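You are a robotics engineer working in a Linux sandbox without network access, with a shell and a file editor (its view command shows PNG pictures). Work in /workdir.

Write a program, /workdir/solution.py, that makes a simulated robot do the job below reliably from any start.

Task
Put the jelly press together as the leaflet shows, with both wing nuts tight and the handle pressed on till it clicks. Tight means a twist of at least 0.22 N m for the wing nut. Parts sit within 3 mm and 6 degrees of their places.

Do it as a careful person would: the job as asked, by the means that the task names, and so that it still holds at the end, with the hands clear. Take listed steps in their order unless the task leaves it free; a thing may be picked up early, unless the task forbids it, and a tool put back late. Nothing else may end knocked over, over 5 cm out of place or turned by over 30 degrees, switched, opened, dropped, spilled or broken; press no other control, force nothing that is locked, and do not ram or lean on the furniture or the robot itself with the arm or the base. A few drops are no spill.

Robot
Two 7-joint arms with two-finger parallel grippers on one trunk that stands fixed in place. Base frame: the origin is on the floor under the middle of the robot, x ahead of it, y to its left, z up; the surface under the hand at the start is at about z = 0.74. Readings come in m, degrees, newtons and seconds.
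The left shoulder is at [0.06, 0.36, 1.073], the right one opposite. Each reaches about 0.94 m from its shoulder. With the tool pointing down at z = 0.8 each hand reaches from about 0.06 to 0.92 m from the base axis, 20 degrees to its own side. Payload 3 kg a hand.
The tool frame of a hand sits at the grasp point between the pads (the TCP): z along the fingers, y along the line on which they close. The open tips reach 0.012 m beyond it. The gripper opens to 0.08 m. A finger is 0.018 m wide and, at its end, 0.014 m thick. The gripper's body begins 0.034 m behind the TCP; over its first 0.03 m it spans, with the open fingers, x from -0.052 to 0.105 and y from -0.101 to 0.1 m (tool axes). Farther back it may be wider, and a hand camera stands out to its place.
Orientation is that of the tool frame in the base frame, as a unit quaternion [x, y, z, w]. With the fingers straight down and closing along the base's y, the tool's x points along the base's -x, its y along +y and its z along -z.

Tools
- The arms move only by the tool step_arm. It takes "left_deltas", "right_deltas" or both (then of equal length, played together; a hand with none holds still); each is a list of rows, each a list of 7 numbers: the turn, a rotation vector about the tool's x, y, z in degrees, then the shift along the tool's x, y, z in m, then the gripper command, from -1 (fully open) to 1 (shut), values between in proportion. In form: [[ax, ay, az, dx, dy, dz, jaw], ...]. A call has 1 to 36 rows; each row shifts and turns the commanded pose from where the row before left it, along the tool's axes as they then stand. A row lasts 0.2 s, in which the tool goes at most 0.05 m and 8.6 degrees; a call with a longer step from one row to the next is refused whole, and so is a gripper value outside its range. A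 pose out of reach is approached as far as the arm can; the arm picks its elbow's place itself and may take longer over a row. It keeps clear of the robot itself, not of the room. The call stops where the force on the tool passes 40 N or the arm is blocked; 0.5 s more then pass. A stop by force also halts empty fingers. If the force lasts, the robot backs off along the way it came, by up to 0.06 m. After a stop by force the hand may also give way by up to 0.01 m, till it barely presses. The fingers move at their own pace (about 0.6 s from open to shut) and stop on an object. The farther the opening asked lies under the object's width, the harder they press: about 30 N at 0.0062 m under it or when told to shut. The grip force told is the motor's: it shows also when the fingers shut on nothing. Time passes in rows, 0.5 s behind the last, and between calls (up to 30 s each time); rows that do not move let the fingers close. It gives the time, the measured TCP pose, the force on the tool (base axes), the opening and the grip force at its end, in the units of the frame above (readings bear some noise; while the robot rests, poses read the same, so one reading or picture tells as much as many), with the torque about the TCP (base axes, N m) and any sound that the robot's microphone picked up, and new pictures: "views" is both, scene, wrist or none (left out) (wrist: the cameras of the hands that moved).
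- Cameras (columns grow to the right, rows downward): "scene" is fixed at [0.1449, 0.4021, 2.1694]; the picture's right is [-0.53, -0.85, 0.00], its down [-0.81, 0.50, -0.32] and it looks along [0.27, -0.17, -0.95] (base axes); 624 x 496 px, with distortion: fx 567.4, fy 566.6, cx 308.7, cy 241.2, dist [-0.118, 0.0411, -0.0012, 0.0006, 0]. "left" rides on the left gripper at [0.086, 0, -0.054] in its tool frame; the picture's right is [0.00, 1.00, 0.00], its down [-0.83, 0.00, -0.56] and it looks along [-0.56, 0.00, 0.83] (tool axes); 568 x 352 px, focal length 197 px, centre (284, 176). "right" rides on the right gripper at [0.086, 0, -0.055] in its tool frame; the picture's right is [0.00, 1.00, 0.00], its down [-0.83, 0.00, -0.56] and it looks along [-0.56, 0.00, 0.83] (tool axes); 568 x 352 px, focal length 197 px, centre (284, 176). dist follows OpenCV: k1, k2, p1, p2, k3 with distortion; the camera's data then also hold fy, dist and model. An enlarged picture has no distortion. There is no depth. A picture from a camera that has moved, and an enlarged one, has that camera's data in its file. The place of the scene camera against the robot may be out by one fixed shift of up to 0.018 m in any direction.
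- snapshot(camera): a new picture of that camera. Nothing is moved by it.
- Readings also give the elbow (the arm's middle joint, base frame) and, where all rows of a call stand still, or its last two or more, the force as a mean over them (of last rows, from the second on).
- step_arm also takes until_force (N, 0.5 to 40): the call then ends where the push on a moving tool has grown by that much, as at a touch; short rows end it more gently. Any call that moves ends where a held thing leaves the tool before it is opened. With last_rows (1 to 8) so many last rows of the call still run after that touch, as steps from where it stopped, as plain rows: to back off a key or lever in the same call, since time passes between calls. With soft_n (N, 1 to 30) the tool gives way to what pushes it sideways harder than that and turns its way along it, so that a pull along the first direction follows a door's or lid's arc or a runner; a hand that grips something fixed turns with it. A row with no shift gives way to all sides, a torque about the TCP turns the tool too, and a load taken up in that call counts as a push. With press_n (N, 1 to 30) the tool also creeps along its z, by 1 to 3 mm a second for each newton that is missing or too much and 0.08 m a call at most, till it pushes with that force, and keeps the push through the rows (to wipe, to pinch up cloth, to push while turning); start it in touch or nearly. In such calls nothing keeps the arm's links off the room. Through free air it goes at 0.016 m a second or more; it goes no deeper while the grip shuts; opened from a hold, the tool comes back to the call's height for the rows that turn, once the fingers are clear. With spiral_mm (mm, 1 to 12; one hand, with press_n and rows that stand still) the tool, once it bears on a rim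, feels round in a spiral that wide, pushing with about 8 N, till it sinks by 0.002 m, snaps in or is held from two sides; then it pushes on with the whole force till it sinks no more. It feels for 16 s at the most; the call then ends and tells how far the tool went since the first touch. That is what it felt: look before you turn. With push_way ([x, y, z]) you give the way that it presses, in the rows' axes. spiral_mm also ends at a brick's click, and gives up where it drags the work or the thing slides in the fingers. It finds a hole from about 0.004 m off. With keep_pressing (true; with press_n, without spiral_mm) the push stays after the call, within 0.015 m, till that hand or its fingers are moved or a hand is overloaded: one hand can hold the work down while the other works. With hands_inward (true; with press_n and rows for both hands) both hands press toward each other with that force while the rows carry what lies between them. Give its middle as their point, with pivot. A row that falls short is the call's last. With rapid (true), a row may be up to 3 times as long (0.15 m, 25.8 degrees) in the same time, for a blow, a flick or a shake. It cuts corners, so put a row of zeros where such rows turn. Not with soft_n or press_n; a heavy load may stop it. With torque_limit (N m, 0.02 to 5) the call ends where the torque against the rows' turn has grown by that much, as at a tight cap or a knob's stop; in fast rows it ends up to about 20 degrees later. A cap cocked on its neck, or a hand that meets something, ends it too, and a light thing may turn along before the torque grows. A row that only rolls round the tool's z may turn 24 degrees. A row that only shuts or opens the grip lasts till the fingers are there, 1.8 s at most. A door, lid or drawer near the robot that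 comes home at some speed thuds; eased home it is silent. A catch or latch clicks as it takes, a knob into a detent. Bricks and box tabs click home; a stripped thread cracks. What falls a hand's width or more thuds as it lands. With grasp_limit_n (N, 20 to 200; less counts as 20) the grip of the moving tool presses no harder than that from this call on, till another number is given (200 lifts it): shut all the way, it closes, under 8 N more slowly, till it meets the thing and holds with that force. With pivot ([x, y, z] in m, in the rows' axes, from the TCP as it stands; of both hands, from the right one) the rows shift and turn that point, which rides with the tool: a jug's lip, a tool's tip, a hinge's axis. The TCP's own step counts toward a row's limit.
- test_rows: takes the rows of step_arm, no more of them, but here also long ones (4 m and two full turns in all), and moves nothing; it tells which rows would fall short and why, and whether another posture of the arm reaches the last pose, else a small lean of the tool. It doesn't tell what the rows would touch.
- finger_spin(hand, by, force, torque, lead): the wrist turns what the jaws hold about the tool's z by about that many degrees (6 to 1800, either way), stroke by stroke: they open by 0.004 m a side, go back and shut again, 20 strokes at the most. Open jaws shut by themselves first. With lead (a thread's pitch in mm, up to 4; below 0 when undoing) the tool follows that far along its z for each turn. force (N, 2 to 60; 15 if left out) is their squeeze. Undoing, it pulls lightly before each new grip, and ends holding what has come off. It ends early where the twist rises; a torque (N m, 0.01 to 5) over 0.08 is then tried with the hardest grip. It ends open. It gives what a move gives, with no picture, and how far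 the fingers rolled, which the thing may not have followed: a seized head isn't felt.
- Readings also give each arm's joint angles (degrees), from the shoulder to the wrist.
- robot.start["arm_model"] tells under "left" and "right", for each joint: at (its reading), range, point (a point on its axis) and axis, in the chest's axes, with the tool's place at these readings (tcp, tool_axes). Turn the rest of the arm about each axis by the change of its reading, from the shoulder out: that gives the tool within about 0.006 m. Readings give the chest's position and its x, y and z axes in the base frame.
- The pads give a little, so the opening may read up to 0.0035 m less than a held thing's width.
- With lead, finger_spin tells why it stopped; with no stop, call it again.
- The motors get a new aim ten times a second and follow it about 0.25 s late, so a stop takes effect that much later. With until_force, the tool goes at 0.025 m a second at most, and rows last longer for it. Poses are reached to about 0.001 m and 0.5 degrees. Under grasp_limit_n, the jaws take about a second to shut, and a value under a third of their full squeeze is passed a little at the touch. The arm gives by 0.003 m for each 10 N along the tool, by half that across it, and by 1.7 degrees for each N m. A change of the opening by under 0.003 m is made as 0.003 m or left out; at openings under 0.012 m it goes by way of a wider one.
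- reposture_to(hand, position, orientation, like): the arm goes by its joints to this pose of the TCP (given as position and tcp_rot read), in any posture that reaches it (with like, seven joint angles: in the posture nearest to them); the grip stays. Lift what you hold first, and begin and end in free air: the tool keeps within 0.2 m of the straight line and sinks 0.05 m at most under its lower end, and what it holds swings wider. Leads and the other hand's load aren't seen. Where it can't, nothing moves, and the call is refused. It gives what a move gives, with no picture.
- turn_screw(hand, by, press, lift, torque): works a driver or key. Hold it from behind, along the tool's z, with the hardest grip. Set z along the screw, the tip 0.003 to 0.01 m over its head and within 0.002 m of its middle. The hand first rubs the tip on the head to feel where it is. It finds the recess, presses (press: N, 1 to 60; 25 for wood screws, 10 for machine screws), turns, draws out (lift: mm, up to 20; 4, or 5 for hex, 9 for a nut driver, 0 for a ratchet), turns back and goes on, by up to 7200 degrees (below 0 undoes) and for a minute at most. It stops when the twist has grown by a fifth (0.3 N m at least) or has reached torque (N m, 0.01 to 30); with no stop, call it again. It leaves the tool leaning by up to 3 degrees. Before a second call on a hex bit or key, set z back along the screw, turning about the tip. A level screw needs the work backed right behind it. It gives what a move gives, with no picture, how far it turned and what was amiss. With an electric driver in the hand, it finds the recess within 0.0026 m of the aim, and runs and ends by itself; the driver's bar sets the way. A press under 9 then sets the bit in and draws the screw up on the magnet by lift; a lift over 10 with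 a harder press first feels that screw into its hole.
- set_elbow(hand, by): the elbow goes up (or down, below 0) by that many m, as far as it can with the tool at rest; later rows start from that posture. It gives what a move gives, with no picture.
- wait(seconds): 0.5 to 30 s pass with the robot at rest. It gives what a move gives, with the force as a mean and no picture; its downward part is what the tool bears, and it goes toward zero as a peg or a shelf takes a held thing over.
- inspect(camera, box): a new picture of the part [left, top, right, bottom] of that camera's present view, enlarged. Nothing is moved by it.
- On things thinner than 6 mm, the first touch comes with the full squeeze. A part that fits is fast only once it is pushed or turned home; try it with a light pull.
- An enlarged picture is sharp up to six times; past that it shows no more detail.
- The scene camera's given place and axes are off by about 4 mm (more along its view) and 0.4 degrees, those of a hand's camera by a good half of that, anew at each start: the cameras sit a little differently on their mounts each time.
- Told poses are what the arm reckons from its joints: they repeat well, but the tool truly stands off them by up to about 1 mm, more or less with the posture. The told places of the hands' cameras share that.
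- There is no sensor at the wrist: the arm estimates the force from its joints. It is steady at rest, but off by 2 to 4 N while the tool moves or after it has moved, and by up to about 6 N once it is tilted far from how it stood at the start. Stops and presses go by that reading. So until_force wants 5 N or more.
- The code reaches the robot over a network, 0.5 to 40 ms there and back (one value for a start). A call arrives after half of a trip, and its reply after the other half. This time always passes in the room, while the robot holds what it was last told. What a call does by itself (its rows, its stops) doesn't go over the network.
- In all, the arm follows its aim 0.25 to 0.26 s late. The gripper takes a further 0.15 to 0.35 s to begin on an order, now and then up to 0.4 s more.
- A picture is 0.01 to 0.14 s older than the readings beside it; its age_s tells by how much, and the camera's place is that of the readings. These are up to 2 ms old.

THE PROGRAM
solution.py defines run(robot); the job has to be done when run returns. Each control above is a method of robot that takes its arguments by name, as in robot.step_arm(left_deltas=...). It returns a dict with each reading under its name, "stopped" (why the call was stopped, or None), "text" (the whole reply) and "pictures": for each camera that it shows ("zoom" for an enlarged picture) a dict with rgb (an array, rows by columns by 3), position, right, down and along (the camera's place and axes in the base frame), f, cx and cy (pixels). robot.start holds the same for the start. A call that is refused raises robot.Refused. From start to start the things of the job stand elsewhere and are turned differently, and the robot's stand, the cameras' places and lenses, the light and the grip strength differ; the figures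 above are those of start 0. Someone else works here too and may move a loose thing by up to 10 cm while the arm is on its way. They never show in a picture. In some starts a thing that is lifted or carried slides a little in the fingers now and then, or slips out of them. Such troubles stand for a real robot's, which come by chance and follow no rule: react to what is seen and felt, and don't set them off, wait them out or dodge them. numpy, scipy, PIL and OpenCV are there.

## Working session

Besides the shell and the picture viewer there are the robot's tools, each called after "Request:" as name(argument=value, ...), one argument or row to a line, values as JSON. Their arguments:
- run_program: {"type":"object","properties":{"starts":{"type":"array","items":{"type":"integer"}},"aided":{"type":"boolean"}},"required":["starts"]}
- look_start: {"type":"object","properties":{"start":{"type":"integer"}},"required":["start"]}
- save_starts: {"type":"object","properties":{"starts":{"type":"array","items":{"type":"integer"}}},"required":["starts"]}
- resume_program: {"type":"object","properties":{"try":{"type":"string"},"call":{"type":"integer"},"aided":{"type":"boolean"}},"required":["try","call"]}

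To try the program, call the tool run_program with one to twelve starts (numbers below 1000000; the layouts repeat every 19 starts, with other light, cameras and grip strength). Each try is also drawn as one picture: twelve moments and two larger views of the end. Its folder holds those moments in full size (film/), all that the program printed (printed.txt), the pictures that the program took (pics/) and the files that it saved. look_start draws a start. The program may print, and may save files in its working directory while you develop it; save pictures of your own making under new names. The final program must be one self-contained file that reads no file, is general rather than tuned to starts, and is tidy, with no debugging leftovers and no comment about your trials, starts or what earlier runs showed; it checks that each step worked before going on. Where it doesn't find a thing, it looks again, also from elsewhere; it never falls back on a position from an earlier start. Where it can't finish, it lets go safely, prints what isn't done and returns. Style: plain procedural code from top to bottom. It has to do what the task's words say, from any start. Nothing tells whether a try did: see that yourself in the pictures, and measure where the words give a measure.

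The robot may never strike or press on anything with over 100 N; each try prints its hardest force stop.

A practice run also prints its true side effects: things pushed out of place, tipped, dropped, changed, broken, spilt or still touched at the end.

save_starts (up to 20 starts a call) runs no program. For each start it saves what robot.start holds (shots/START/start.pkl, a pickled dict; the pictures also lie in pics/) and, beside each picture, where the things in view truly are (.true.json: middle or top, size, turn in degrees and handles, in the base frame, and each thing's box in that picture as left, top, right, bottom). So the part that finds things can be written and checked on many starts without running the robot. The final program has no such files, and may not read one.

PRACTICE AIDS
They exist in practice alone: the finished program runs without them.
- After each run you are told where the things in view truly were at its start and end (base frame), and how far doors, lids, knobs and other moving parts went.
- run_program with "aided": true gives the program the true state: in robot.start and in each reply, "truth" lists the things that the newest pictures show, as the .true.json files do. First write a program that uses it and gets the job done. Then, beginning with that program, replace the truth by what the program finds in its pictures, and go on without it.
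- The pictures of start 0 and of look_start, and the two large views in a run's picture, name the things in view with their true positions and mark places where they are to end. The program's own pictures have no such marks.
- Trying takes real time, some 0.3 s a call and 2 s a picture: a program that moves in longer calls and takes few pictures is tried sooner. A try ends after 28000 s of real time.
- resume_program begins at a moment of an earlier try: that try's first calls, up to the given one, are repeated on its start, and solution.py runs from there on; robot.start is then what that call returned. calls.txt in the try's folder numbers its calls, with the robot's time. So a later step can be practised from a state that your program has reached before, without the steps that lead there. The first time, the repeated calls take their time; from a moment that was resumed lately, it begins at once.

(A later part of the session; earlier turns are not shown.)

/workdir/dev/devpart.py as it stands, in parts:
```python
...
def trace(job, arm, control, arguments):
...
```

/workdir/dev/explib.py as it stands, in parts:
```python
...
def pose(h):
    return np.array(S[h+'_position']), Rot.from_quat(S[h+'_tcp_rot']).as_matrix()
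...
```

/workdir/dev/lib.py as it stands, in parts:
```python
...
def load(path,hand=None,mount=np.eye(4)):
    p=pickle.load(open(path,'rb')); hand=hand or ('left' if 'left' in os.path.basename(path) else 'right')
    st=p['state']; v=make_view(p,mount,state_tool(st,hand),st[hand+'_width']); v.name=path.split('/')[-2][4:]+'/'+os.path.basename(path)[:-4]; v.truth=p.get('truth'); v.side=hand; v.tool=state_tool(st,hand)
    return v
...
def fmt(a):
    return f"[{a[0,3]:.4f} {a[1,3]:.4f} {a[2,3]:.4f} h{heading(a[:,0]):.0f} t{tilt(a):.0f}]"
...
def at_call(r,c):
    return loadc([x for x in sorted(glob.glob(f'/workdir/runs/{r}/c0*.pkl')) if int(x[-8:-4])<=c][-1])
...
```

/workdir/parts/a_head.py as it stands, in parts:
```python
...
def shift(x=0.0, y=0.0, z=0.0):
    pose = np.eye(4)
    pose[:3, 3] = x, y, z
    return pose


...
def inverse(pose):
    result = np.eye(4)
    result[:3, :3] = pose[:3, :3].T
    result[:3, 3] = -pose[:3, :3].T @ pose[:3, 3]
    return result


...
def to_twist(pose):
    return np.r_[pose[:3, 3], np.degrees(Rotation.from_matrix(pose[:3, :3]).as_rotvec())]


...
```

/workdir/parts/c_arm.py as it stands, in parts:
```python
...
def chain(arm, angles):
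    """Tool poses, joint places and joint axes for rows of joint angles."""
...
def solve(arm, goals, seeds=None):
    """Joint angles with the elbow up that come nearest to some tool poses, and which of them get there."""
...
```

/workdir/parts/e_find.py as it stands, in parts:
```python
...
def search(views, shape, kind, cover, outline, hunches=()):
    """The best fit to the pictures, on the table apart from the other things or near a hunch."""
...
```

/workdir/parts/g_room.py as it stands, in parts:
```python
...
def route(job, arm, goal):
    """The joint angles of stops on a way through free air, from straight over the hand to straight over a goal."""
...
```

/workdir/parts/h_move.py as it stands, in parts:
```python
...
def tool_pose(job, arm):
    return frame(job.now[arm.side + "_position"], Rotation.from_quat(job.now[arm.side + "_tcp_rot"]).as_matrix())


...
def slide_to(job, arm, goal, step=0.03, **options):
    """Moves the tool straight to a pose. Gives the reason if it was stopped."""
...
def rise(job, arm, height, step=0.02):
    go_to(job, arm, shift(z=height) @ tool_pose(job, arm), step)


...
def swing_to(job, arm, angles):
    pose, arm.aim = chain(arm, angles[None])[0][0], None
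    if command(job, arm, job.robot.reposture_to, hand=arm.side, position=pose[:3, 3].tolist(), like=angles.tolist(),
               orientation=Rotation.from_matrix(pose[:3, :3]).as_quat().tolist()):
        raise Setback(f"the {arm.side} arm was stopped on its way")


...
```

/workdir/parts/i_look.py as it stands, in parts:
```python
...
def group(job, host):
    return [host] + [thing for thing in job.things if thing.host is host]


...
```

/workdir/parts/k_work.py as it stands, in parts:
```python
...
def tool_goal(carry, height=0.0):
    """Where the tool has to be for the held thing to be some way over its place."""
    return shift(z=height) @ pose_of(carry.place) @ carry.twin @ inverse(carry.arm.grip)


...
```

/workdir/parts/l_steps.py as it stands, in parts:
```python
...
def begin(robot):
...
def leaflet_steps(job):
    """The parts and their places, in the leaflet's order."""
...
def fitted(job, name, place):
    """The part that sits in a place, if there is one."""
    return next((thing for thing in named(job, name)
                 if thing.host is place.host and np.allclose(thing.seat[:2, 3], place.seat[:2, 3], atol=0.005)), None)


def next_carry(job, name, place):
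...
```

```bash
cd /workdir && cat parts/k_work.py; cat dev/devpart.py; cat dev/sub.py; cat dev/lib.py
```

```text
# ---------------------------------------------------------------- taking and putting

TOUCH, TWIST = 8, 0.8  # the force (N) that ends a gentle move, and the twist (N m) that ends the turning of a nut
WING_TIPS, FORK = 0.054, 0.026  # openings that clear a nut's wings, and that clear only its hub


def nearest_twin(kind, pose, like):
    return min(pose @ kind.twins, key=lambda twin: apart(twin, like)[1])


def take(job, carry):
    """Picks a thing up. Gives False if it has moved so far that the carry needs a new plan."""
    arm, thing, grasp = carry.arm, carry.thing, carry.grasp
    set_jaws(job, arm, grasp.opening)
    travel(job, arm, shift(z=0.07) @ carry.start)
    look_at(job, arm, thing)
    pose = nearest_twin(thing.kind, thing.pose, carry.start @ inverse(grasp.pose))
    goal = pose @ grasp.pose
    distance, angle = apart(goal, carry.start)
    if distance > 0.015 or angle > 15 or headroom(height_maps(job, thing)[0], apply(goal, bulk(arm))) < -0.003:
        return False
    nudge = pose[:3, :3] @ grasp.nudge
    go_to(job, arm, shift(z=0.035) @ shift(*-0.003 * nudge) @ goal, 0.005, until_force=TOUCH)
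    if slide_to(job, arm, shift(*-0.003 * nudge) @ goal, 0.005, until_force=TOUCH):
        rise(job, arm, 0.001)
    if tool_pose(job, arm)[2, 3] > goal[2, 3] - 0.003 * nudge[2] + 0.0035:
        raise Setback(f"the fingers don't get down to the {thing.kind.name}")
    view = look(job, arm, corners_of([thing]))
    seen, support = fit([view], thing.shape, pose, cover_of(job, [thing]), [0.001, 0.001, 0.001, 1, 1, 1], 0.0015)
    say("  between", support, delta(pose, seen))  #DEV
    sketch(job, [view], "between_" + thing.kind.name)  #DEV
    if support < 0.5:
        raise Setback(f"the {thing.kind.name} isn't between the fingers")
    if nudge.any():
        go_to(job, arm, shift(*0.002 * nudge) @ goal, 0.003)
    set_jaws(job, arm, 0)
    say("gripped", thing.kind.name, grasp.width * 1000, opening(job, arm) * 1000, delta(goal, tool_pose(job, arm)))  #DEV
    if not max(0.001, grasp.width - grasp.give) < opening(job, arm) < grasp.width + 0.004:
        set_jaws(job, arm, grasp.opening)
        raise Setback(f"the fingers missed the {thing.kind.name}")
    grip = inverse(grasp.pose) if nudge.any() else inverse(tool_pose(job, arm)) @ pose
    arm.load, arm.grasp, arm.grip = thing, copy.copy(grasp), shift(y=-apply(grip, grasp.point)[1]) @ grip
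    arm.origin, thing.host = (thing.pose, thing.host), None
    rise(job, arm, 0.02, 0.005)
    return True


def sight_load(job, arm, view, error):
    """Finds how the held thing sits in the fingers, also where it has slid or swung in them. Tells whether it shows."""
    thing, tool, cover = arm.load, tool_pose(job, arm), cover_of(job, [arm.load])
    spread = [0.003, 0.0007, 0.002, 2, 5, 1.5]
    pose, support = fit([view], thing.shape, thing.pose, cover, spread, error, tool)
    say("  load", support, delta(tool, pose @ inverse(arm.grip)))  #DEV
    if support < 0.7:
        for drop, swing in [(drop, swing) for drop in (0, 0.005, 0.01) for swing in (0, -8, 8, -18, 18, -30, 30)]:
            other = fit([view], thing.shape, shift(z=-drop) @ tool @ turn(y=swing) @ arm.grip, cover, spread, 0.003, tool)
            if other[1] > support + 0.03:
                pose, support = other
        say("  load again", support, delta(tool, pose @ inverse(arm.grip)))  #DEV
    if support > 0.4:
        thing.pose, arm.grip = pose, inverse(tool) @ pose
    return support > 0.4


def sight_place(job, place, view, error):
    """Finds exactly where a seat is, from the things round it, unless they are hidden."""
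    guides = [thing for thing in group(job, place.host) if thing.kind.name in place.guides]
    shape, cover = joined(guides), cover_of(job, guides)
    if len(edge_points(view, shape, place.host.pose, cover)[0]) < 40:
        return
    pose, support = fit([view], shape, place.host.pose, cover, [0.006, 0.006, 0.0007, 0.1, 0.1, 2], error,
                        shift(*pose_of(place)[:3, 3]))
    say("  place", support, delta(pose_of(place), pose @ place.seat))  #DEV
    if support < 0.4:
        raise Setback(f"the {place.host.kind.name} isn't where it was")
    note(job, place.host, pose)


def tool_goal(carry, height=0.0):
    """Where the tool has to be for the held thing to be some way over its place."""
    return shift(z=height) @ pose_of(carry.place) @ carry.twin @ inverse(carry.arm.grip)


def height_over(job, carry):
    return tool_pose(job, carry.arm)[2, 3] - tool_goal(carry)[2, 3]


def take_aim(job, carry, error):
    """Looks at the held thing and at its place. Gives False if it has shifted so far that the carry needs a new plan."""
    arm, thing, place = carry.arm, carry.thing, carry.place
    view = look(job, arm, np.vstack([corners_of([thing]), apply(pose_of(place), thing.shape.points)]))
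    if not sight_load(job, arm, view, error) and place.host:
        raise Setback(f"the {thing.kind.name} doesn't show in the fingers")
    if place.host:
        sight_place(job, place, view, error)
    sketch(job, [view], "aim_" + thing.kind.name)  #DEV
    distance, angle = apart(inverse(arm.grip), carry.grasp.pose)
    return distance < 0.006 and angle < 8


def catch_thread(job, carry):
    """Turns a nut that bears on its stud, and tries with a light pull whether the thread has taken it."""
    arm = carry.arm
    go_to(job, arm, tool_goal(carry, height_over(job, carry) - 0.0015))
    for _ in range(3):
        roll(job, arm, 80, 10, torque_limit=0.6)
        go_to(job, arm, (tool_pose(job, arm) if arm.aim is None else arm.aim) @ shift(z=0.0003))
    here = tool_pose(job, arm)
    slide_to(job, arm, shift(z=0.007) @ here, 0.001, until_force=7)
    lifted = tool_pose(job, arm)[2, 3] - here[2, 3]
    say("  pull", lifted * 1000, job.now[arm.side + "_contact_force"], height_over(job, carry) * 1000)  #DEV
    return lifted < 0.003


def put(job, carry):
    """Brings the held thing to its place, lowers it in and lets go. Gives False if the carry needs a new plan."""
    arm, thing, place = carry.arm, carry.thing, carry.place
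    screwed = place.host and thing.kind.name == "nut"
    travel(job, arm, tool_goal(carry, place.rise), down=False)
    if not take_aim(job, carry, 0.005):
        return False
    go_to(job, arm, tool_goal(carry, max(place.rise, height_over(job, carry))))
    go_to(job, arm, tool_goal(carry, place.rise), 0.02)
    for aside in ((0, 0), (0, 0), (1, 0), (-1, 0), (0, 1), (0, -1)):
        if screwed:
            roll(job, arm, -120 - wrist_angle(job, arm))
            carry.twin = turn(z=heading((inverse(pose_of(place)) @ thing.pose)[:, 0]))
        if place.host and not take_aim(job, carry, 0.002):
            return False
        offset = shift(*np.array(aside) * 0.0012)
        go_to(job, arm, offset @ tool_goal(carry, place.depth + 0.005), 0.01)
        say("  above", delta(tool_goal(carry, place.depth + 0.005), tool_pose(job, arm)))  #DEV
        slide_to(job, arm, offset @ tool_goal(carry, place.drop or -0.002), 0.002, until_force=TOUCH)
        say("  down", delta(tool_goal(carry), tool_pose(job, arm)), job.now[arm.side + "_contact_force"])  #DEV
        if catch_thread(job, carry) if screwed else not place.host or height_over(job, carry) < place.drop + place.slack:
            break
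        rise(job, arm, place.rise - height_over(job, carry), 0.01)
    else:
        raise Setback(f"the {thing.kind.name} doesn't go in")
    arm.load = None
    if not place.host:
        thing.pose = pose_of(place)
    set_jaws(job, arm, arm.grasp.opening)
    rise(job, arm, 0.06)
    return True


def sight_seat(job, arm, thing, place, guess):
    """Looks at a thing in its seat. Gives its pose in the seat's frame."""
    thing.pose = guess
    view = look(job, arm, corners_of([thing]), 0.02)
    sight_place(job, place, view, 0.002)
    near, far = (fit([view], thing.shape, guess, cover_of(job, [thing]), [0.002, 0.002, 0.003, 3, 3, 5], error)
                 for error in (0.0008, 0.003))
    thing.pose, support = far if far[1] > near[1] + 0.06 else near
    say("  seated", support, delta(nearest_twin(thing.kind, pose_of(place), guess), thing.pose))  #DEV
    sketch(job, [view], "seated_" + thing.kind.name)  #DEV
    if support < 0.5:
        thing.host, thing.found = None, False
        raise Setback(f"the {thing.kind.name} doesn't show in its seat")
    return inverse(pose_of(place)) @ thing.pose


def check_seat(job, carry):
    """Notes a thing as fitted if it shows in its seat. If not, it stays loose where it is."""
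    thing, place = carry.thing, carry.place
    screwed = thing.kind.name == "nut"
    seen = sight_seat(job, carry.arm, thing, place, thing.pose if screwed else pose_of(place) @ carry.twin)
    twist = 0 if screwed or len(thing.kind.twins) > 8 else apart(nearest_twin(thing.kind, seen, np.eye(4)), np.eye(4))[1]
    if np.linalg.norm(seen[:2, 3]) > 0.0025 or seen[2, 3] > (0.01 if screwed else place.slack) or tilt(seen) > 5 or twist > 8:
        raise Setback(f"the {thing.kind.name} doesn't sit right")
    thing.host, thing.seat = place.host, place.seat @ shift(z=seen[2, 3]) @ turn(z=heading(seen[:, 0])) if screwed else place.seat
    note(job, place.host, place.host.pose)


# ---------------------------------------------------------------- making fast

def straight_over(job, arm, place, height):
    """The pose of a tool that points down from some height over a place, turned as it now is."""
    return shift(*apply(pose_of(place), [0, 0, height])) @ turn(z=heading(tool_pose(job, arm)[:, 0]) + 180) @ DOWN


def hover(job, arm, part, place, width, height):
    """Brings the open hand over a fitted part and looks at it."""
    set_jaws(job, arm, width)
    point = apply(pose_of(place), [0, 0, height])
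    if np.linalg.norm(tool_pose(job, arm)[:3, 3] - point) > 0.06:
        travel(job, arm, shift(*point) @ turn(z=heading(point - arm.shoulder)) @ DOWN)
    sight_seat(job, arm, part, place, part.pose)


def wind_back(job, arm, wings):
    """Rolls the hand back till its fingers stand on both sides of a nut's wings. Gives the stroke that it then has."""
    across = heading((inverse(tool_pose(job, arm)) @ wings)[:, 0]) + wrist_angle(job, arm)
    first = (across + 155) % 180 - 155
    roll(job, arm, first - wrist_angle(job, arm))
    return min(130 - first, 225)


def tighten(job, arm, nut, place):
    """Runs a nut down with the fingers as a fork against its wings, half a turn at a time, till the twist stops it twice."""
    hover(job, arm, nut, place, WING_TIPS, 0.075)
    stroke = wind_back(job, arm, nut.pose)
    go_to(job, arm, straight_over(job, arm, place, 0.053))
    go_to(job, arm, straight_over(job, arm, place, 0.023), 0.005, until_force=TOUCH)
    for _ in range(22):
        set_jaws(job, arm, FORK)
        tight = roll(job, arm, stroke, 12, torque_limit=TWIST)
        if tight:
            roll(job, arm, -15)
            tight = roll(job, arm, 40, 4, torque_limit=TWIST)
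        wings = tool_pose(job, arm) @ turn(z=-45) @ DOWN
        if tight:
            roll(job, arm, -10)
        set_jaws(job, arm, WING_TIPS)
        if tight:
            break
        stroke = wind_back(job, arm, wings)
    rise(job, arm, 0.04)
    seen = sight_seat(job, arm, nut, place, frame(pose_of(place)[:3, 3], wings[:3, :3]))
    nut.seat = place.seat @ shift(z=max(0, seen[2, 3])) @ turn(z=heading(seen[:, 0]))
    if not tight or seen[2, 3] > 0.002:
        raise Setback("the nut isn't tight")


def press_home(job, arm, handle, place):
    """Presses the handle down with the shut fingers till it clicks."""
    hover(job, arm, handle, place, 0.05, 0.075)
    go_to(job, arm, straight_over(job, arm, place, 0.06))
    set_jaws(job, arm, 0)
    for force in (24, 30, 36):
        slide_to(job, arm, straight_over(job, arm, place, 0.01), 0.002, until_force=force)
        say("  press", force, delta(straight_over(job, arm, place, 0.04), tool_pose(job, arm)), str(job.sounds))  #DEV
        go_to(job, arm, straight_over(job, arm, place, 0.05), 0.01)
        clicked = any("snap" in sound or "click" in sound for sound in job.sounds)
        if clicked:
            break
    rise(job, arm, 0.03)
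    set_jaws(job, arm, 0.05)
    if sight_seat(job, arm, handle, place, handle.pose)[2, 3] > 0.002 or not clicked:
        raise Setback("the handle hasn't clicked home")


# ---- development only
import pickle, time
COUNT = SimpleNamespace(calls=0, pics=0, sketches=0, t0=time.process_time())
def fmt(a):
    if isinstance(a, np.ndarray) and a.shape == (4, 4): return f"[{a[0,3]:.4f} {a[1,3]:.4f} {a[2,3]:.4f} h{heading(a[:,0]):.0f} t{tilt(a):.0f}]"
    if isinstance(a, (np.ndarray, list, tuple)): return "(" + " ".join(f"{x:.1f}" for x in a) + ")"
    if isinstance(a, (float, np.floating)): return f"{a:.2f}"
    return str(a)
def say(*a):
    open("log.txt", "a").write(f"{COUNT.calls:4d} " + " ".join(fmt(x) for x in a) + "\n")
def delta(a, b):
    t = to_twist(inverse(a) @ b)
    return np.r_[t[:3] * 1000, t[3:]]
def trace(job, arm, control, arguments):
    COUNT.calls += 1
    n = job.now; s = arm.side
    extra = {k: v for k, v in arguments.items() if k in ("until_force", "press_n", "torque_limit", "spiral_mm", "soft_n")}
    rows = arguments.get(s + "_deltas")
    open("trace.txt", "a").write(f"{COUNT.calls:4d} t{n['clock']:.0f} {s} {len(rows) if rows else 'swing'} {extra or ''} {fmt(tool_pose(job, arm))} w{n[s+'_width']*1000:.1f} g{n[s+'_grip_force']} F{fmt(n[s+'_contact_force'])} T{n[s+'_torque']} q{[round(x) for x in n[s+'_joint angles']]} {n['stopped'] or ''}\n")
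    open("texts.txt", "a").write(f"{COUNT.calls:4d} {n['text']}\n")
    if n["stopped"] and "as much as was asked" not in n["stopped"]: say("  STOP", n["stopped"][:110])
    for l in n["text"].splitlines():
        if l.startswith("heard"): say("  HEARD", l)
def keep(job, arm, picture, view):
    COUNT.calls += 1; COUNT.pics += 1
    view.number = COUNT.calls
    p = dict(picture); p["state"] = {k: v for k, v in job.now.items() if k not in ("text", "arm_model", "pictures", "truth")}
    p["side"], p["mount"], p["white"] = arm.side, arm.mount, arm.white
    p["things"] = [(t.kind.name, t.pose, t.found, t.host and t.host.kind.name, t.seat, t is arm.load) for t in job.things]
    pickle.dump(p, open(f"p{COUNT.calls:04d}.pkl", "wb"))
def sketch(job, views, name):
    from PIL import Image
    for v in views:
        im = cv2.resize(v.rgb, None, fx=1.5, fy=1.5, interpolation=cv2.INTER_CUBIC)
        for t in job.things:
            if t.found and in_picture(v, project(v, apply(t.pose, t.shape.points))[0]).any():
                p = project(v, edge_points(v, t.shape, t.pose, cover_of(job, [t]), 3)[0])[0]
                p = np.round((p + .5) * 1.5 - .5).astype(int); im[p[:, 1], p[:, 0]] = (255, 0, 255)
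        cv2.putText(im, f"{v.number} {name}", (3, 14), 0, 0.5, (255, 255, 0))
        Image.fromarray(im).save(f"s{v.number:04d}_{name}.jpg", quality=92)
def checkpoint(job):
    if not hasattr(COUNT, "start"):
        COUNT.start = {k: v for k, v in job.robot.start.items() if k != "truth"}
        COUNT.start["pictures"] = {c: dict(p, rgb=np.zeros_like(p["rgb"])) for c, p in COUNT.start["pictures"].items()}
    index = lambda items, x: next((k for k, y in enumerate(items) if y is x), None)
    S = dict(start=COUNT.start, outline=job.outline, now={k: v for k, v in job.now.items() if k not in ("arm_model", "pictures", "truth")},
             things=[dict({k: v for k, v in t.__dict__.items() if k not in ("kind", "shape", "grasps")}, host=index(job.things, t.host)) for t in job.things],
             arms=[dict(mount=a.mount, white=a.white, calibrated=a.calibrated, jaw=a.jaw, grip=a.grip, load=index(job.things, a.load), grasp=a.grasp,
                        origin=a.origin and (a.origin[0], index(job.things, a.origin[1]))) for a in job.arms])
    pickle.dump(S, open(f"c{COUNT.calls:04d}.pkl", "wb"))
def sub(f,a,b,n=1):
    s=open('/workdir/parts/'+f).read(); assert s.count(a)>=1,(f,a); open('/workdir/parts/'+f,'w').write(s.replace(a,b) if n==0 else s.replace(a,b,n))
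def func(f,name,new):
    """replaces a top-level function"""
    import re
    s=open('/workdir/parts/'+f).read(); i=s.index('\ndef '+name+'(')+1; m=re.search(r'\n\n\n(?=\S)',s[i:]); j=i+m.start()+1 if m else len(s)
    open('/workdir/parts/'+f,'w').write(s[:i]+new.strip('\n')+'\n'+s[j:] if new else s[:i]+s[j+2:])
import pickle,glob,os,json,time,sys
for f in sorted(glob.glob('/workdir/parts/[a-z]_*.py')): exec(compile(open(f).read(),f,'exec'))
from PIL import Image
def state_tool(st,hand): return frame(st[hand+'_position'],Rotation.from_quat(st[hand+'_tcp_rot']).as_matrix())
def load(path,hand=None,mount=np.eye(4)):
    p=pickle.load(open(path,'rb')); hand=hand or ('left' if 'left' in os.path.basename(path) else 'right')
    st=p['state']; v=make_view(p,mount,state_tool(st,hand),st[hand+'_width']); v.name=path.split('/')[-2][4:]+'/'+os.path.basename(path)[:-4]; v.truth=p.get('truth'); v.side=hand; v.tool=state_tool(st,hand)
    return v
def draw(v,items,scale=1,cover=np.zeros((0,3,3)),text=''):
    im=cv2.resize(v.rgb,None,fx=scale,fy=scale,interpolation=cv2.INTER_CUBIC)
    for shape,pose in items:
        p=project(v,edge_points(v,shape,pose,cover,3/scale)[0])[0]
        p=np.round((p+.5)*scale-.5).astype(int); im[p[:,1],p[:,0]]=(255,0,255)
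    cv2.putText(im,getattr(v,'name','')+' '+text,(3,12),0,0.4,(255,0,255)); return im
def sheet(ims,cols=3,out='/workdir/tmp/s.png'):
    h=max(i.shape[0] for i in ims);w=max(i.shape[1] for i in ims); rows=(len(ims)+cols-1)//cols; S=np.zeros((rows*h,cols*w,3),np.uint8)
    for k,im in enumerate(ims): S[k//cols*h:k//cols*h+im.shape[0],k%cols*w:k%cols*w+im.shape[1]]=im
    Image.fromarray(S).save(out)
def truths(start):
    T={}
    for c in ['scene','left','right']:
        for t in json.load(open(f'/workdir/shots/{start%19}/pics/000_{c}.true.json'))['things']: T[(t['name'],tuple(t['centre']))]=t
    return list(T.values())
def loadp(path):
    """a picture saved by the dev run, with the things as the program then believed them"""
    p=pickle.load(open(path,'rb')); st=p['state']; h=p['side']
    v=make_view(p,p['mount'],state_tool(st,h),st[h+'_width']); v.name=path.split('/')[-2]+'/'+os.path.basename(path)[:-4]; v.tool=state_tool(st,h); v.white=p['white']
    job=SimpleNamespace(things=make_things(),arms=[])
    for t,(n,pose,found,host,seat,held) in zip(job.things,p['things']):
        t.pose,t.found,t.seat,t.held=pose,found,seat,held; t.host=named(job,host)[0] if host else None
    if v.white is not None: v.odds=colour_odds(v,v.white)
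    return v,job
PAL={"table":(200,200,200),"green":(0,160,0),"grey":(90,90,140),"paper":(255,255,255),"blue":(0,0,255),"wood":(255,170,60),"black":(60,60,60),"brown":(140,60,0),"brass":(255,255,0),"red":(255,0,0)}
def oddsim(v): return sum(v.odds[k][...,None]*np.array(c) for k,c in PAL.items()).astype(np.uint8)
def loadc(path):
    S=pickle.load(open(path,'rb')); job=begin(SimpleNamespace(start=S['start'])); job.outline=S['outline']; job.now.update(S['now'])
    for t,d in zip(job.things,S['things']): t.__dict__.update(d); t.host=None if d['host'] is None else job.things[d['host']]
    for a,d in zip(job.arms,S['arms']):
        a.__dict__.update(d)
        if a.load is not None: a.load=job.things[a.load]; a.grasp=a.grasp if hasattr(a.grasp,'pose') else a.load.kind.grasps[a.grasp or 0]
    return job
def fmt(a):
    return f"[{a[0,3]:.4f} {a[1,3]:.4f} {a[2,3]:.4f} h{heading(a[:,0]):.0f} t{tilt(a):.0f}]"
def topview(job,text='',tools=()):
    cov=triangles([t for t in job.things if t.pose is not None]); col=np.concatenate([t.shape.colours for t in job.things if t.pose is not None])
    im=np.full((480,760,3),200,np.uint8); px=lambda p:np.stack([380-p[...,1]*500,560-p[...,0]*500],-1)
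    cv2.polylines(im,[px(job.outline).astype(np.int32)],True,(0,0,0))
    for k in np.argsort(cov[...,2].max(1)): cv2.fillConvexPoly(im,np.round(px(cov[k])*16).astype(np.int32),PAL.get(col[k],(120,120,120)),cv2.LINE_8,4)
    for T in tools:
        for p in px(apply(T,BODY)).astype(int): cv2.circle(im,tuple(p.tolist()),0,(255,0,255))
    for s in(1,-1): cv2.circle(im,tuple(px(np.array([0.06,0.36*s])).astype(int).tolist()),int(0.79*500),(90,90,90))
    cv2.putText(im,text,(3,14),0,0.5,(0,0,0)); return im
def why(job,t,P=None):
    maps=height_maps(job,t); k=t.kind; P=t.pose if P is None else P
    print(k.name,fmt(P))
    for g in k.grasps:
      for tw in k.twins[:8]:
        T=(P@tw@g.pose)[None]
        if T[0,2,2]>0.1 or abs(T[0,2,1])>.45: continue
        f=headroom(maps[2],carried(T,finger_points(g.opening)))[0]; b=headroom(maps[4],carried(T,BODY))[0]
        H=T.copy(); H[0,2,3]=max(1.02,T[0,2,3]+k.fit[2]+.025) if T[0,2,3]>.81 else .92
        ik=[]
        for arm in job.arms: q,ok=solve(arm,T); ik.append(f"{arm.side[0]}{int(ok[0])}{int(solve(arm,H,q)[1][0])}{int(arm_room(maps,arm,q)[0]>0)}")
        if f>-0.005: print(f'   w{g.width*1e3:.0f} lean {180-tilt(T[0]):.0f} cam{heading(T[0,:,0]):.0f} z{T[0,2,0]:.1f} f{f*1e3:.0f} b{b*1e3:.0f}',*ik)
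def at_call(r,c):
    return loadc([x for x in sorted(glob.glob(f'/workdir/runs/{r}/c0*.pkl')) if int(x[-8:-4])<=c][-1])
def layout(s):
    job=begin(SimpleNamespace(start=pickle.load(open(f'/workdir/shots/{s}/start.pkl','rb'))))
    job.outline,P=pickle.load(open(f'/workdir/tmp/lay{s}.pkl','rb'))
    for t,(p,f) in zip(job.things,P): t.pose,t.found=p,f
    return job
def build_up(job,n):
    for name,place in leaflet_steps(job)[:n]:
        t=[t for t in named(job,name) if t.host is not place.host][0]; t.host,t.seat=place.host,place.seat; t.pose=pose_of(place)
```

```bash
cd /workdir && ls runs | tail -15; ls runs/029_start17 | grep -v -E '^(p|s|c)[0-9]' ; grep -n -i "refus" runs/029_start*/log.txt | cut -c1-220 | awk '!s[$1 $2]++' | head -30; grep -n "reposture" runs/029_start17/calls.txt | tail -8 | cut -c1-330
```

```text
028_start3
028_start5
028_start7
029_start0
029_start10
029_start11
029_start13
029_start14
029_start15
029_start17
029_start18
029_start3
029_start4
029_start6
029_start8
calls.txt
film
film.png
log.txt
pics
printed.txt
solution.py
texts.txt
trace.txt
runs/029_start0/log.txt:195: 344 SETBACK a move was refused: it found no way there; nothing moved
runs/029_start10/log.txt:238: 392 SETBACK a move was refused: it found no way there; nothing moved
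runs/029_start14/log.txt:20:  24 SETBACK a move was refused: it found no way there; nothing moved
runs/029_start17/log.txt:155: 237 SETBACK a move was refused: it found no way there; nothing moved
runs/029_start17/log.txt:157: 255 SETBACK a move was refused: it found no way there; nothing moved
runs/029_start17/log.txt:159: 272 SETBACK a move was refused: it found no way there; nothing moved
runs/029_start17/log.txt:161: 289 SETBACK a move was refused: it found no way there; nothing moved
runs/029_start17/log.txt:163: 306 SETBACK a move was refused: it found no way there; nothing moved
runs/029_start17/log.txt:165: 323 SETBACK a move was refused: it found no way there; nothing moved
runs/029_start17/log.txt:167: 340 SETBACK a move was refused: it found no way there; nothing moved
runs/029_start17/log.txt:169: 357 SETBACK a move was refused: it found no way there; nothing moved
runs/029_start17/log.txt:171: 374 SETBACK a move was refused: it found no way there; nothing moved
runs/029_start17/log.txt:173: 391 SETBACK a move was refused: it found no way there; nothing moved
runs/029_start17/log.txt:175: 407 SETBACK a move was refused: it found no way there; nothing moved
runs/029_start17/log.txt:177: 424 SETBACK a move was refused: it found no way there; nothing moved
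runs/029_start17/log.txt:179: 441 SETBACK a move was refused: it found no way there; nothing moved
runs/029_start17/log.txt:181: 457 SETBACK a move was refused: it found no way there; nothing moved
runs/029_start17/log.txt:183: 474 SETBACK a move was refused: it found no way there; nothing moved
runs/029_start17/log.txt:185: 491 SETBACK a move was refused: it found no way there; nothing moved
runs/029_start17/log.txt:187: 508 SETBACK a move was refused: it found no way there; nothing moved
runs/029_start17/log.txt:189: 525 SETBACK a move was refused: it found no way there; nothing moved
runs/029_start17/log.txt:191: 541 SETBACK a move was refused: it found no way there; nothing moved
runs/029_start17/log.txt:193: 558 SETBACK a move was refused: it found no way there; nothing moved
runs/029_start3/log.txt:239: 468 SETBACK a move was refused: it found no way there; nothing moved
551:551 916.6 s reposture_to
553:553 918.8 s reposture_to
556:556 927.1 s reposture_to
557:557 929.0 s reposture_to
558:558 932.2 s reposture_to
559:559 933.0 s reposture_to
560:560 934.6 s reposture_to
561:561 937.0 s reposture_to
```

```bash
cd /workdir && python - <<'E'
import pickle
s=pickle.load(open('shots/0/start.pkl','rb'))
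import numpy as np
for side in ('left','right'):
    m=s['arm_model'][side]
    for k in m: print(side,k,np.round(m[k],3).tolist())
E
```

```text
left at [5.95, 8.61, 5.56, 115.64, -1.1, 55.81, 11.96]
left range [[-164.0, 164.0], [-99.0, 99.0], [-164.0, 164.0], [6.0, 174.0], [-164.0, 164.0], [-33.0, 179.0], [-209.0, 119.0]]
left point [[0.06, 0.36, 0.0], [0.06, 0.36, 0.0], [0.107, 0.355, 0.312], [0.187, 0.339, 0.3], [0.543, 0.264, 0.152], [0.543, 0.264, 0.152], [0.629, 0.246, 0.046]]
left axis [[0.0, 0.0, -1.0], [0.104, 0.995, 0.0], [-0.149, 0.016, -0.989], [0.198, 0.98, -0.014], [-0.809, 0.172, 0.562], [0.209, 0.978, 0.001], [0.0, -0.001, 1.0]]Traceback (most recent call last):
  File "<stdin>", line 6, in <module>
    return _wrapfunc(a, 'round', decimals=decimals, out=out)
    return _wrapit(obj, method, *args, **kwds)
    result = getattr(arr, method)(*args, **kwds)
numpy._core._exceptions._UFuncOutputCastingError: Cannot cast ufunc 'multiply' output from dtype('float64') to dtype('bool') with casting rule 'same_kind'
```

```bash
cd /workdir/runs && for x in "0 344" "10 392" "14 24" "17 237" "3 468"; do set -- $x; echo "== start $1 call $2"; grep -B3 -A2 "^ *$2 SETBACK a move" 029_start$1/log.txt | cut -c1-200 | head -7; awk -v c=$2 '$1>=c-3 && $1<=c+1' 029_start$1/trace.txt | cut -c1-220; done
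```

```text
== start 0 call 344
 337 look_at beam 1.53 0.89 (-2.9 -1.2 0.4 0.2 0.4 -0.0)
 340   between 0.92 (-0.1 0.3 0.1 -0.0 0.1 -0.1)
 341 gripped beam 9.00 8.90 (0.6 -1.1 0.6 -0.1 0.1 0.4)
 344 SETBACK a move was refused: it found no way there; nothing moved
 351 PLAN beam 13.55 right 9.00 1.27 False [0.3298 -0.6202 1.1506 h135 t180]
 356   load 0.19 (1.3 -0.2 1.4 0.5 -13.6 0.8)
 341 t505 right 1  [0.7010 -0.3139 0.8392 h48 t135] w8.9 g30.0 F(0.9 1.9 1.5) T[-0.17, 0.2, 0.35] q[-1, 32, 3, 114, 90, 30, 52] 
 342 t507 right 5  [0.7007 -0.3132 0.8584 h48 t135] w8.9 g29.9 F(0.3 1.3 -2.2) T[-0.28, 0.19, 0.12] q[-1, 29, 2, 116, 88, 30, 54] 
 343 t509 right 8  [0.7006 -0.3130 1.0062 h48 t135] w8.9 g30.1 F(3.2 0.4 -2.2) T[0.01, 0.32, 0.28] q[1, 12, -1, 120, 69, 34, 77] 
 344 t513 right swing  [0.7868 -0.0660 1.0563 h-147 t154] w8.9 g29.6 F(1.5 0.4 -2.8) T[-0.2, 0.39, 0.12] q[20, 32, 0, 83, 16, 42, -23] 
 345 t515 left 1  [0.3303 0.6196 1.1501 h-135 t180] w79.7 g0.0 F(2.3 -1.0 1.5) T[0.16, 0.25, 0.07] q[-42, -34, -1, 139, -1, 74, 2] 
== start 10 call 392
 385 look_at nut 1.76 0.91 (0.8 0.7 0.6 -1.9 -0.9 -0.3)
 388   between 0.75 (0.6 0.6 1.1 1.8 0.5 -0.2)
 389 gripped nut 41.60 41.10 (-0.4 -0.4 -0.0 0.1 -0.3 0.2)
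 392 SETBACK a move was refused: it found no way there; nothing moved
 401 PLAN nut 11.60 right 41.60 1.39 False [0.3299 -0.6193 1.1503 h135 t180]
 406   load 0.72 (0.1 -1.9 -0.9 0.4 -1.4 -0.3)
 389 t546 right 1  [0.3758 0.2600 0.7578 h171 t156] w41.1 g36.8 F(-0.7 0.6 0.2) T[-0.01, -0.07, -0.12] q[67, 50, -2, 92, -38, 37, 106] 
 390 t548 right 5  [0.3757 0.2597 0.7783 h171 t156] w41.1 g37.1 F(0.8 -0.4 -1.3) T[0.11, -0.02, -0.19] q[67, 48, -1, 93, -38, 38, 105] 
 391 t550 right 7  [0.3755 0.2596 0.9079 h171 t156] w41.1 g36.9 F(0.0 0.2 -1.1) T[0.04, -0.1, -0.18] q[66, 34, 1, 97, -33, 48, 98] 
 392 t552 right swing  [0.3895 0.2329 0.8971 h-125 t145] w41.1 g37.0 F(-0.2 0.0 -0.9) T[-0.01, -0.02, -0.15] q[68, 42, 1, 84, -35, 72, 29] 
 393 t554 right 5  [0.3900 0.2333 0.9370 h-125 t145] w41.1 g36.5 F(0.1 0.2 -1.4) T[-0.1, -0.14, -0.28] q[64, 39, 7, 83, -37, 76, 29] 
== start 14 call 24
  21 search nut 1.30 0.96 [0.6932 -0.1807 0.7543 h-121 t124]
  22   zoomed 1.67 0.94 [0.6904 -0.1851 0.7489 h-133 t89]
  22 PLAN cup 1.63 right 54.00 0.14 True [0.3098 0.2827 0.7799 h-106 t165]
  24 SETBACK a move was refused: it found no way there; nothing moved
  38 PLAN cup 1.67 right 54.00 0.14 True [0.3098 0.2827 0.7799 h-136 t165]
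  43 look_at cup 1.74 0.96 (-0.2 -0.1 0.4 0.0 -0.1 1.7)
  23 t56 right 1  [0.4197 -0.0201 1.1899 h180 t180] w66.0 g0.1 F(0.4 -1.6 0.2) T[0.02, -0.07, -0.04] q[41, -12, 2, 115, 0, 78, 43] 
  24 t57 right swing  [0.4069 0.1550 1.0653 h-143 t172] w66.0 g0.1 F(0.5 -1.8 0.1) T[0.22, -0.11, 0.02] q[54, 18, 3, 94, -2, 76, 20] 
  25 t59 left 1  [0.3299 0.6198 1.1504 h-135 t180] w79.9 g0.1 F(1.5 -1.1 -0.5) T[0.19, 0.32, 0.07] q[-42, -33, -1, 139, -1, 74, 2] 
== start 17 call 237
 235   place 0.96 (0.2 -0.3 -0.2 -0.0 -0.0 -0.1)
 235   seated 0.93 (0.1 0.2 0.2 -0.2 0.0 0.0)
 235 PLAN stave 1.77 left 8.00 0.14 True [0.3142 -0.3677 0.8383 h91 t165]
 237 SETBACK a move was refused: it found no way there; nothing moved
 251 PLAN stave 2.91 left 8.00 0.00 True [0.3150 -0.3640 0.8363 h-89 t180]
 255 SETBACK a move was refused: it found no way there; nothing moved
 234 t334 left 4  [0.5964 -0.0002 0.9588 h91 t180] w18.2 g0.1 F(-0.5 0.9 0.1) T[-0.1, -0.1, 0.06] q[34, 23, 0, 104, 0, 53, -56] 
 236 t336 left 1  [0.5966 -0.0000 0.9590 h91 t180] w18.2 g0.0 F(-0.3 0.6 0.1) T[-0.05, -0.09, 0.05] q[34, 23, 0, 104, 0, 53, -56] 
 237 t337 left 4  [0.5966 0.0002 1.0222 h91 t180] w18.2 g0.0 F(-1.0 -0.1 -1.4) T[-0.03, -0.04, 0.07] q[34, 19, 0, 100, 0, 60, -56] 
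 238 t338 left 4  [0.5967 0.0004 1.0623 h91 t180] w18.2 g0.0 F(-2.1 -0.2 -0.3) T[0.03, -0.27, 0.02] q[33, 17, 0, 97, 0, 66, -56] 
== start 3 call 468
 462 look_at nut 1.79 0.97 (0.1 -0.4 0.2 -0.1 -0.1 -0.0)
 465   between 0.89 (-0.0 -0.1 -0.5 -0.3 0.5 0.6)
 466 gripped nut 29.56 16.40 (-0.1 0.7 -0.7 -0.2 -0.1 0.2)
 468 SETBACK a move was refused: it found no way there; nothing moved
 470 SETBACK the right arm has no free way
 471 SETBACK the right arm has no free way
 466 t760 right 1  [0.7778 -0.0719 0.7566 h115 t150] w16.4 g37.9 F(1.0 -0.5 2.0) T[0.11, 0.06, -0.03] q[14, 75, 2, 44, 30, 68, 67] 
 467 t761 right 5  [0.7782 -0.0722 0.7767 h115 t150] w16.4 g38.3 F(1.2 0.0 1.1) T[0.08, -0.13, -0.26] q[14, 72, 2, 47, 30, 69, 68] 
 468 t765 right 13  [0.7779 -0.0718 1.0285 h115 t150] w16.4 g38.6 F(0.7 -0.6 0.6) T[0.12, -0.23, -0.25] q[13, 56, 2, 42, 28, 89, 78] 
 469 t767 right 5  [0.7759 -0.0722 1.0682 h115 t150] w16.4 g38.1 F(1.2 -1.0 2.6) T[0.22, 0.07, -0.14] q[13, 62, 3, 24, 27, 98, 83] 
```

```bash
cd /workdir/dev && cat > t20.py <<'E'
exec(open('/workdir/dev/lib.py').read())
import re
def state_at(run,call,job):
    """sets readings of the arms from the trace"""
    for l in open(f'/workdir/runs/{run}/texts.txt').read().split('\n'):
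        pass
def tracestate(run,call,job):
    for l in open(f'/workdir/runs/{run}/trace.txt'):
        if int(l.split()[0])>call: break
        side=l.split()[2]; q=np.array(eval(re.search(r'q(\[[^\]]*\])',l).group(1)),float)
        arm=job.arms[side=='right']; T=chain(arm,q[None])[0][0]
        job.now[side+'_joint angles']=q; job.now[side+'_position']=T[:3,3]; job.now[side+'_tcp_rot']=Rotation.from_matrix(T[:3,:3]).as_quat()
def describe(arm,stops,q0):
    qs=[q0]+list(stops)
    for a,b in zip(qs,qs[1:]):
        P=chain(arm,np.linspace(a,b,40))[0][:,:3,3]; d=P[-1]-P[0]; u=d/(np.linalg.norm(d)+1e-9)
        off=np.linalg.norm((P-P[0])-np.outer((P-P[0])@u,u),axis=1).max(); sink=min(P[0,2],P[-1,2])-P[:,2].min()
        print('   ',np.round(b).astype(int).tolist(),fmt(chain(arm,b[None])[0][0]),f'off {off:.3f} sink {sink:.3f}')
if __name__=='__main__':
  for run,call,name,held,at in [('029_start17',237,'stave',0,236),('029_start17',255,'stave',0,253),('029_start14',24,'cup',0,23),('029_start0',344,'beam',1,342),('029_start10',392,'nut',1,390),('029_start3',468,'nut',1,467)]:
    job=at_call(run,call); st=[s for s in leaflet_steps(job) if not fitted(job,*s)][0]
    say=lambda *a:None
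    carry=next_carry(job,*st); arm=carry.arm
    tracestate(run,at,job)
    if held:
        arm.load,arm.grasp,arm.grip,arm.jaw=carry.thing,carry.grasp,inverse(carry.grasp.pose),1
        goal=tool_goal(carry,carry.place.rise)
    else: goal=shift(z=0.07)@carry.start; arm.jaw=1-carry.grasp.opening/0.04
    print(run,call,arm.side,fmt(goal),job.now[arm.side+'_joint angles'])
    describe(arm,route(job,arm,goal),job.now[arm.side+'_joint angles'])
E
python t20.py; awk '$1>=251 && $1<=256' ../runs/029_start17/trace.txt | cut -c1-220
```

```text
029_start17 237 left [0.3142 -0.3677 0.9083 h91 t165] [ 34.  23.   0. 104.   0.  53. -56.]
    [34, 19, 0, 100, 0, 61, -56] [0.5936 -0.0001 1.0220 h90 t180] off 0.001 sink 0.000
    [70, 43, 0, 83, 7, 39, -23] [0.3142 -0.3677 0.9083 h91 t165] off 0.046 sink 0.000
029_start17 255 left [0.3150 -0.3640 0.9063 h91 t180] [-45. -33.   1. 139.   0.  74.   1.]
    [-44, -33, 0, 139, 0, 74, 1] [0.3311 0.6221 1.1494 h-135 t179] off 0.000 sink 0.000
    [13, 9, 0, 102, 0, 69, -8] [0.6512 0.2200 1.1046 h158 t180] off 0.081 sink 0.000
    [71, 51, 0, 65, 0, 64, -18] [0.3150 -0.3640 0.9063 h91 t180] off 0.106 sink 0.000
029_start14 24 right [0.3098 0.2827 0.8499 h-106 t165] [ 41. -12.   2. 115.   0.  78.  43.]
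    [43, -12, 0, 115, 0, 78, 43] [0.4196 -0.0241 1.1846 h180 t179] off 0.000 sink 0.000
    [56, 18, 0, 95, -1, 76, 19] [0.4071 0.1524 1.0628 h-143 t172] off 0.014 sink 0.000
    [69, 47, 0, 75, -1, 73, -5] [0.3098 0.2827 0.8741 h-106 t165] off 0.015 sink 0.000
029_start0 344 right [0.7671 0.1627 1.0454 h1 t135] [ -1.  29.   2. 116.  88.  30.  54.]
    [0, 12, 0, 120, 68, 34, 77] [0.6999 -0.3210 1.0078 h48 t135] off 0.005 sink 0.000
    [20, 32, 0, 83, 16, 42, -24] [0.7877 -0.0702 1.0580 h-147 t154] off 0.015 sink 0.000
    [40, 52, 0, 46, -35, 50, -126] [0.7671 0.1627 1.1269 h1 t135] off 0.016 sink 0.000
029_start10 392 right [0.3882 0.1991 0.7888 h-60 t130] [ 67.  48.  -1.  93. -38.  38. 105.]
    [67, 34, 0, 96, -33, 47, 98] [0.3762 0.2625 0.9071 h171 t156] off 0.004 sink 0.000
    [69, 42, 0, 83, -34, 72, 28] [0.3904 0.2344 0.8970 h-125 t145] off 0.004 sink 0.000
    [71, 50, 0, 70, -36, 96, -41] [0.3882 0.1991 0.9088 h-60 t130] off 0.003 sink 0.000
029_start3 468 right [0.5083 0.1895 0.7876 h-31 t152] [14. 72.  2. 47. 30. 69. 68.]
    [14, 56, 0, 41, 30, 89, 78] [0.7830 -0.0780 1.0280 h114 t150] off 0.011 sink 0.000
    [36, 42, 0, 62, 0, 79, -2] [0.6645 0.0713 1.0241 h-143 t177] off 0.009 sink 0.004
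    [57, 29, 0, 83, -30, 69, -81] [0.5083 0.1895 1.0575 h-31 t152] off 0.006 sink 0.000
 252 t362 left 1  [0.3302 0.6199 1.1503 h-135 t180] w18.2 g0.1 F(-0.3 1.1 0.8) T[-0.15, -0.04, -0.04] q[-45, -33, 1, 139, 0, 74, 1] 
 253 t365 right swing  [0.4940 -0.3615 1.1753 h157 t180] w79.7 g0.1 F(0.3 0.3 1.0) T[-0.04, 0.08, -0.18] q[0, -23, 0, 127, 0, 76, 22] 
 254 t367 right swing  [0.3298 -0.6194 1.1499 h135 t180] w79.7 g0.1 F(0.7 -0.4 -0.1) T[0.16, 0.06, -0.07] q[-43, -34, -1, 139, -1, 74, 2] 
 255 t370 left swing  [0.6505 0.2199 1.1063 h68 t180] w18.2 g0.0 F(-1.2 -0.3 -1.3) T[0.02, -0.12, 0.01] q[12, 9, 2, 102, 0, 69, -98] 
 256 t372 left 1  [0.6501 0.2199 1.1063 h68 t180] w80.0 g0.0 F(-1.0 0.0 -0.9) T[0.02, -0.08, 0.02] q[12, 9, 2, 102, 0, 69, -98] 
```

```bash
cd /workdir && cat build.py && cat > dev/x_refuse.py <<'E'


def run(robot):
    job = begin(robot)
    L, R = job.arms
    for arm in job.arms:
        rise(job, arm, 1.17 - tool_pose(job, arm)[2, 3])
    def park(arm):
        swing_to(job, arm, solve(arm, arm.park[None])[0][0])
    def attempt(arm, q, label):
        q = np.array(q, float); pose = chain(arm, q[None])[0][0]
        try:
            swing_to(job, arm, q); print(label, "OK", fmt(tool_pose(job, arm)), job.now[arm.side + "_joint angles"]); return True
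        except Setback as e:
            print(label, "REFUSED", e)
        try:
            r = robot.test_rows(**{arm.side + "_deltas": [[*to_twist(inverse(tool_pose(job, arm)) @ pose)[[3, 4, 5, 0, 1, 2]], arm.jaw]]})
            print("   test:", r["text"][:400])
        except Exception as e: print("   test refused", e)
        try:
            job.now.update(robot.reposture_to(hand=arm.side, position=pose[:3, 3].tolist(), orientation=Rotation.from_matrix(pose[:3, :3]).as_quat().tolist()))
            print("   without like OK", job.now[arm.side + "_joint angles"]); return True
        except Exception as e: print("   without like:", e)
        print("   rows:", slide_to(job, arm, pose), fmt(tool_pose(job, arm)), fmt(pose), job.now[arm.side + "_joint angles"], job.now["text"][:200])
        robot.snapshot(camera="scene")
    park(L); park(R)
    attempt(L, [34, 19, 0, 100, 0, 61, -56], "17 from")
    attempt(L, [70, 43, 0, 83, 7, 39, -23], "17 to")
    rise(job, L, 0.15)
    attempt(L, [34, 19, 0, 100, 0, 61, -56], "17 back")
    park(L)
    attempt(R, [43, -12, 0, 115, 0, 78, 43], "14 a")
    attempt(R, [56, 18, 0, 95, -1, 76, 19], "14 b")
    attempt(R, [69, 47, 0, 75, -1, 73, -5], "14 to")
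    rise(job, R, 0.1)
    attempt(R, [69, 42, 0, 83, -34, 72, 28], "10 from")
    attempt(R, [71, 50, 0, 70, -36, 96, -41], "10 to")
    rise(job, R, 0.15)
    attempt(R, [20, 32, 0, 83, 16, 42, -24], "0 from")
    attempt(R, [40, 52, 0, 46, -35, 50, -126], "0 to")
    attempt(R, [14, 56, 0, 41, 30, 89, 78], "3 from")
    attempt(R, [36, 42, 0, 62, 0, 79, -2], "3 to")
E
python build.py dev/x_refuse.py
```

```text
import glob,sys,re
src=''.join(open(f).read() for f in sorted(glob.glob('/workdir/parts/[a-z]_*.py')))
if len(sys.argv)>1 and sys.argv[1]=='final':
    src=''.join(l for l in src.splitlines(True) if '#DEV' not in l)
else:
    src+=open('/workdir/dev/devpart.py').read()
    for extra in sys.argv[1:]: src+=open(extra).read()
open('/workdir/solution.py','w').write(src); compile(src,'solution.py','exec'); print(len(src.splitlines()),'lines')
1692 lines
```

Request:
run_program(
  starts=[17],
  aided=true,
)

```text
start 17: the program ran to its end; ended at 53 s after 28 calls; force stops 0; side effects: none; picture: runs/030_start17/film.png
truly, at the start (base frame, m): press base middle [0.513, 0.002, 0.852], turned -89.0 degrees; juice cup middle [0.357, 0.456, 0.763], turned -105.0 degrees; juice pan middle [0.566, 0.226, 0.752], turned -99.0 degrees; oak stave middle [0.31, -0.179, 0.794], turned 1.0 degrees; oak stave middle [0.311, -0.241, 0.794], turned 1.0 degrees; oak stave middle [0.313, -0.303, 0.794], turned 1.0 degrees; oak stave middle [0.314, -0.365, 0.794], turned 1.0 degrees; oak stave middle [0.37, -0.178, 0.794], turned 1.0 degrees; oak stave middle [0.371, -0.24, 0.794], turned 1.0 degrees; oak stave middle [0.373, -0.302, 0.794], turned 1.0 degrees; oak stave middle [0.374, -0.363, 0.794], turned 1.0 degrees; basket hoop middle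 [0.526, -0.246, 0.748], turned -59.0 degrees; press ram middle [0.57, 0.449, 0.788], turned -52.0 degrees; cross beam middle [0.732, -0.538, 0.757], turned -163.0 degrees; wing nut middle [0.396, 0.168, 0.749], turned 101.0 degrees; wing nut middle [0.703, -0.069, 0.749], turned 108.0 degrees
truly, at the end (base frame, m): press base middle [0.513, 0.002, 0.852], turned -89.0 degrees; juice cup middle [0.357, 0.456, 0.763], turned -105.0 degrees; juice pan middle [0.566, 0.226, 0.752], turned -99.0 degrees; oak stave middle [0.31, -0.179, 0.794], turned 1.0 degrees; oak stave middle [0.37, -0.178, 0.794], turned 1.0 degrees; basket hoop middle [0.526, -0.246, 0.748], turned -59.0 degrees; press ram middle [0.57, 0.449, 0.788], turned -52.0 degrees; cross beam middle [0.732, -0.538, 0.757], turned -163.0 degrees; wing nut middle [0.396, 0.168, 0.749], turned 101.0 degrees; wing nut middle [0.703, -0.069, 0.749], turned 108.0 degrees; press handle middle [0.693, -0.288, 0.754], turned 49.0 degrees; leaflet middle [0.882, 0.043, 0.873], turned -94.0 degrees
17 from OK [0.5943 -0.0014 1.0234 h90 t180] [32.7, 19.1, 1.6, 99.8, -0.8, 61.2, -55.5]
17 to REFUSED a move was refused: it found no way there; nothing moved
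   test: every row is in reach
   without like OK [47.5, 47.5, 29.1, 81.9, -23.6, 41.6, -6.5]
17 back OK [0.5943 -0.0013 1.0236 h90 t180] [32.9, 19.0, 1.3, 100.1, -0.5, 60.8, -55.7]
14 a OK [0.4197 -0.0241 1.1843 h180 t179] [42.3, -12.1, 0.6, 115.2, 0.2, 77.7, 43.2]
14 b OK [0.4074 0.1499 1.0553 h-143 t171] [54.5, 18.2, 1.7, 94.8, -1.5, 76.1, 19.4]
14 to REFUSED a move was refused: it found no way there; nothing moved
   test: every row is in reach
   without like OK [47.3, 52.1, 32.0, 73.9, -25.8, 76.8, 7.5]
10 from OK [0.3907 0.2357 0.9004 h-125 t145] [68.6, 42.0, 0.5, 83.0, -34.3, 72.1, 28.4]
10 to REFUSED a move was refused: it found no way there; nothing moved
   test: right hand would fall short: row 1 (row 1: the arm would meet the other arm; short by 0.008 m and 16.0 degrees; no clear posture reaches the last pose from here; it does with the tool turned by [5.0, -8.0, 11.0] degrees about the base axes)
   without like: it found no way there; nothing moved
   rows: None [0.3879 0.2106 0.9062 h-81 t134] [0.3876 0.2030 0.9087 h-60 t130] [35.7, 68.7, 64.8, 67.9, -81.1, 117.4, -13.2] clock: 35.6
left_position: [0.3301, 0.6197, 1.1499]
left_tcp_rot: [-0.383, 0.924, 0.0, 0.001]
left_contact_force: [-0.9, 0.2, -1.1]
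left_torque: [-0.11, -0.05, -0.1]
left_width: 0.08
left_grip_force: 
0 from OK [0.7891 -0.0738 1.0560 h-147 t154] [20.6, 32.0, -0.9, 82.8, 16.6, 42.3, -24.1]
0 to OK [0.7706 0.1592 1.1201 h1 t135] [39.9, 51.6, 0.0, 46.8, -35.2, 49.4, -125.7]
3 from OK [0.7806 -0.0748 1.0283 h114 t150] [14.6, 55.8, -1.2, 41.4, 30.8, 88.9, 77.9]
3 to OK [0.6610 0.0761 1.0279 h-142 t177] [35.4, 42.0, 0.9, 62.2, -0.5, 78.8, -1.8]
```

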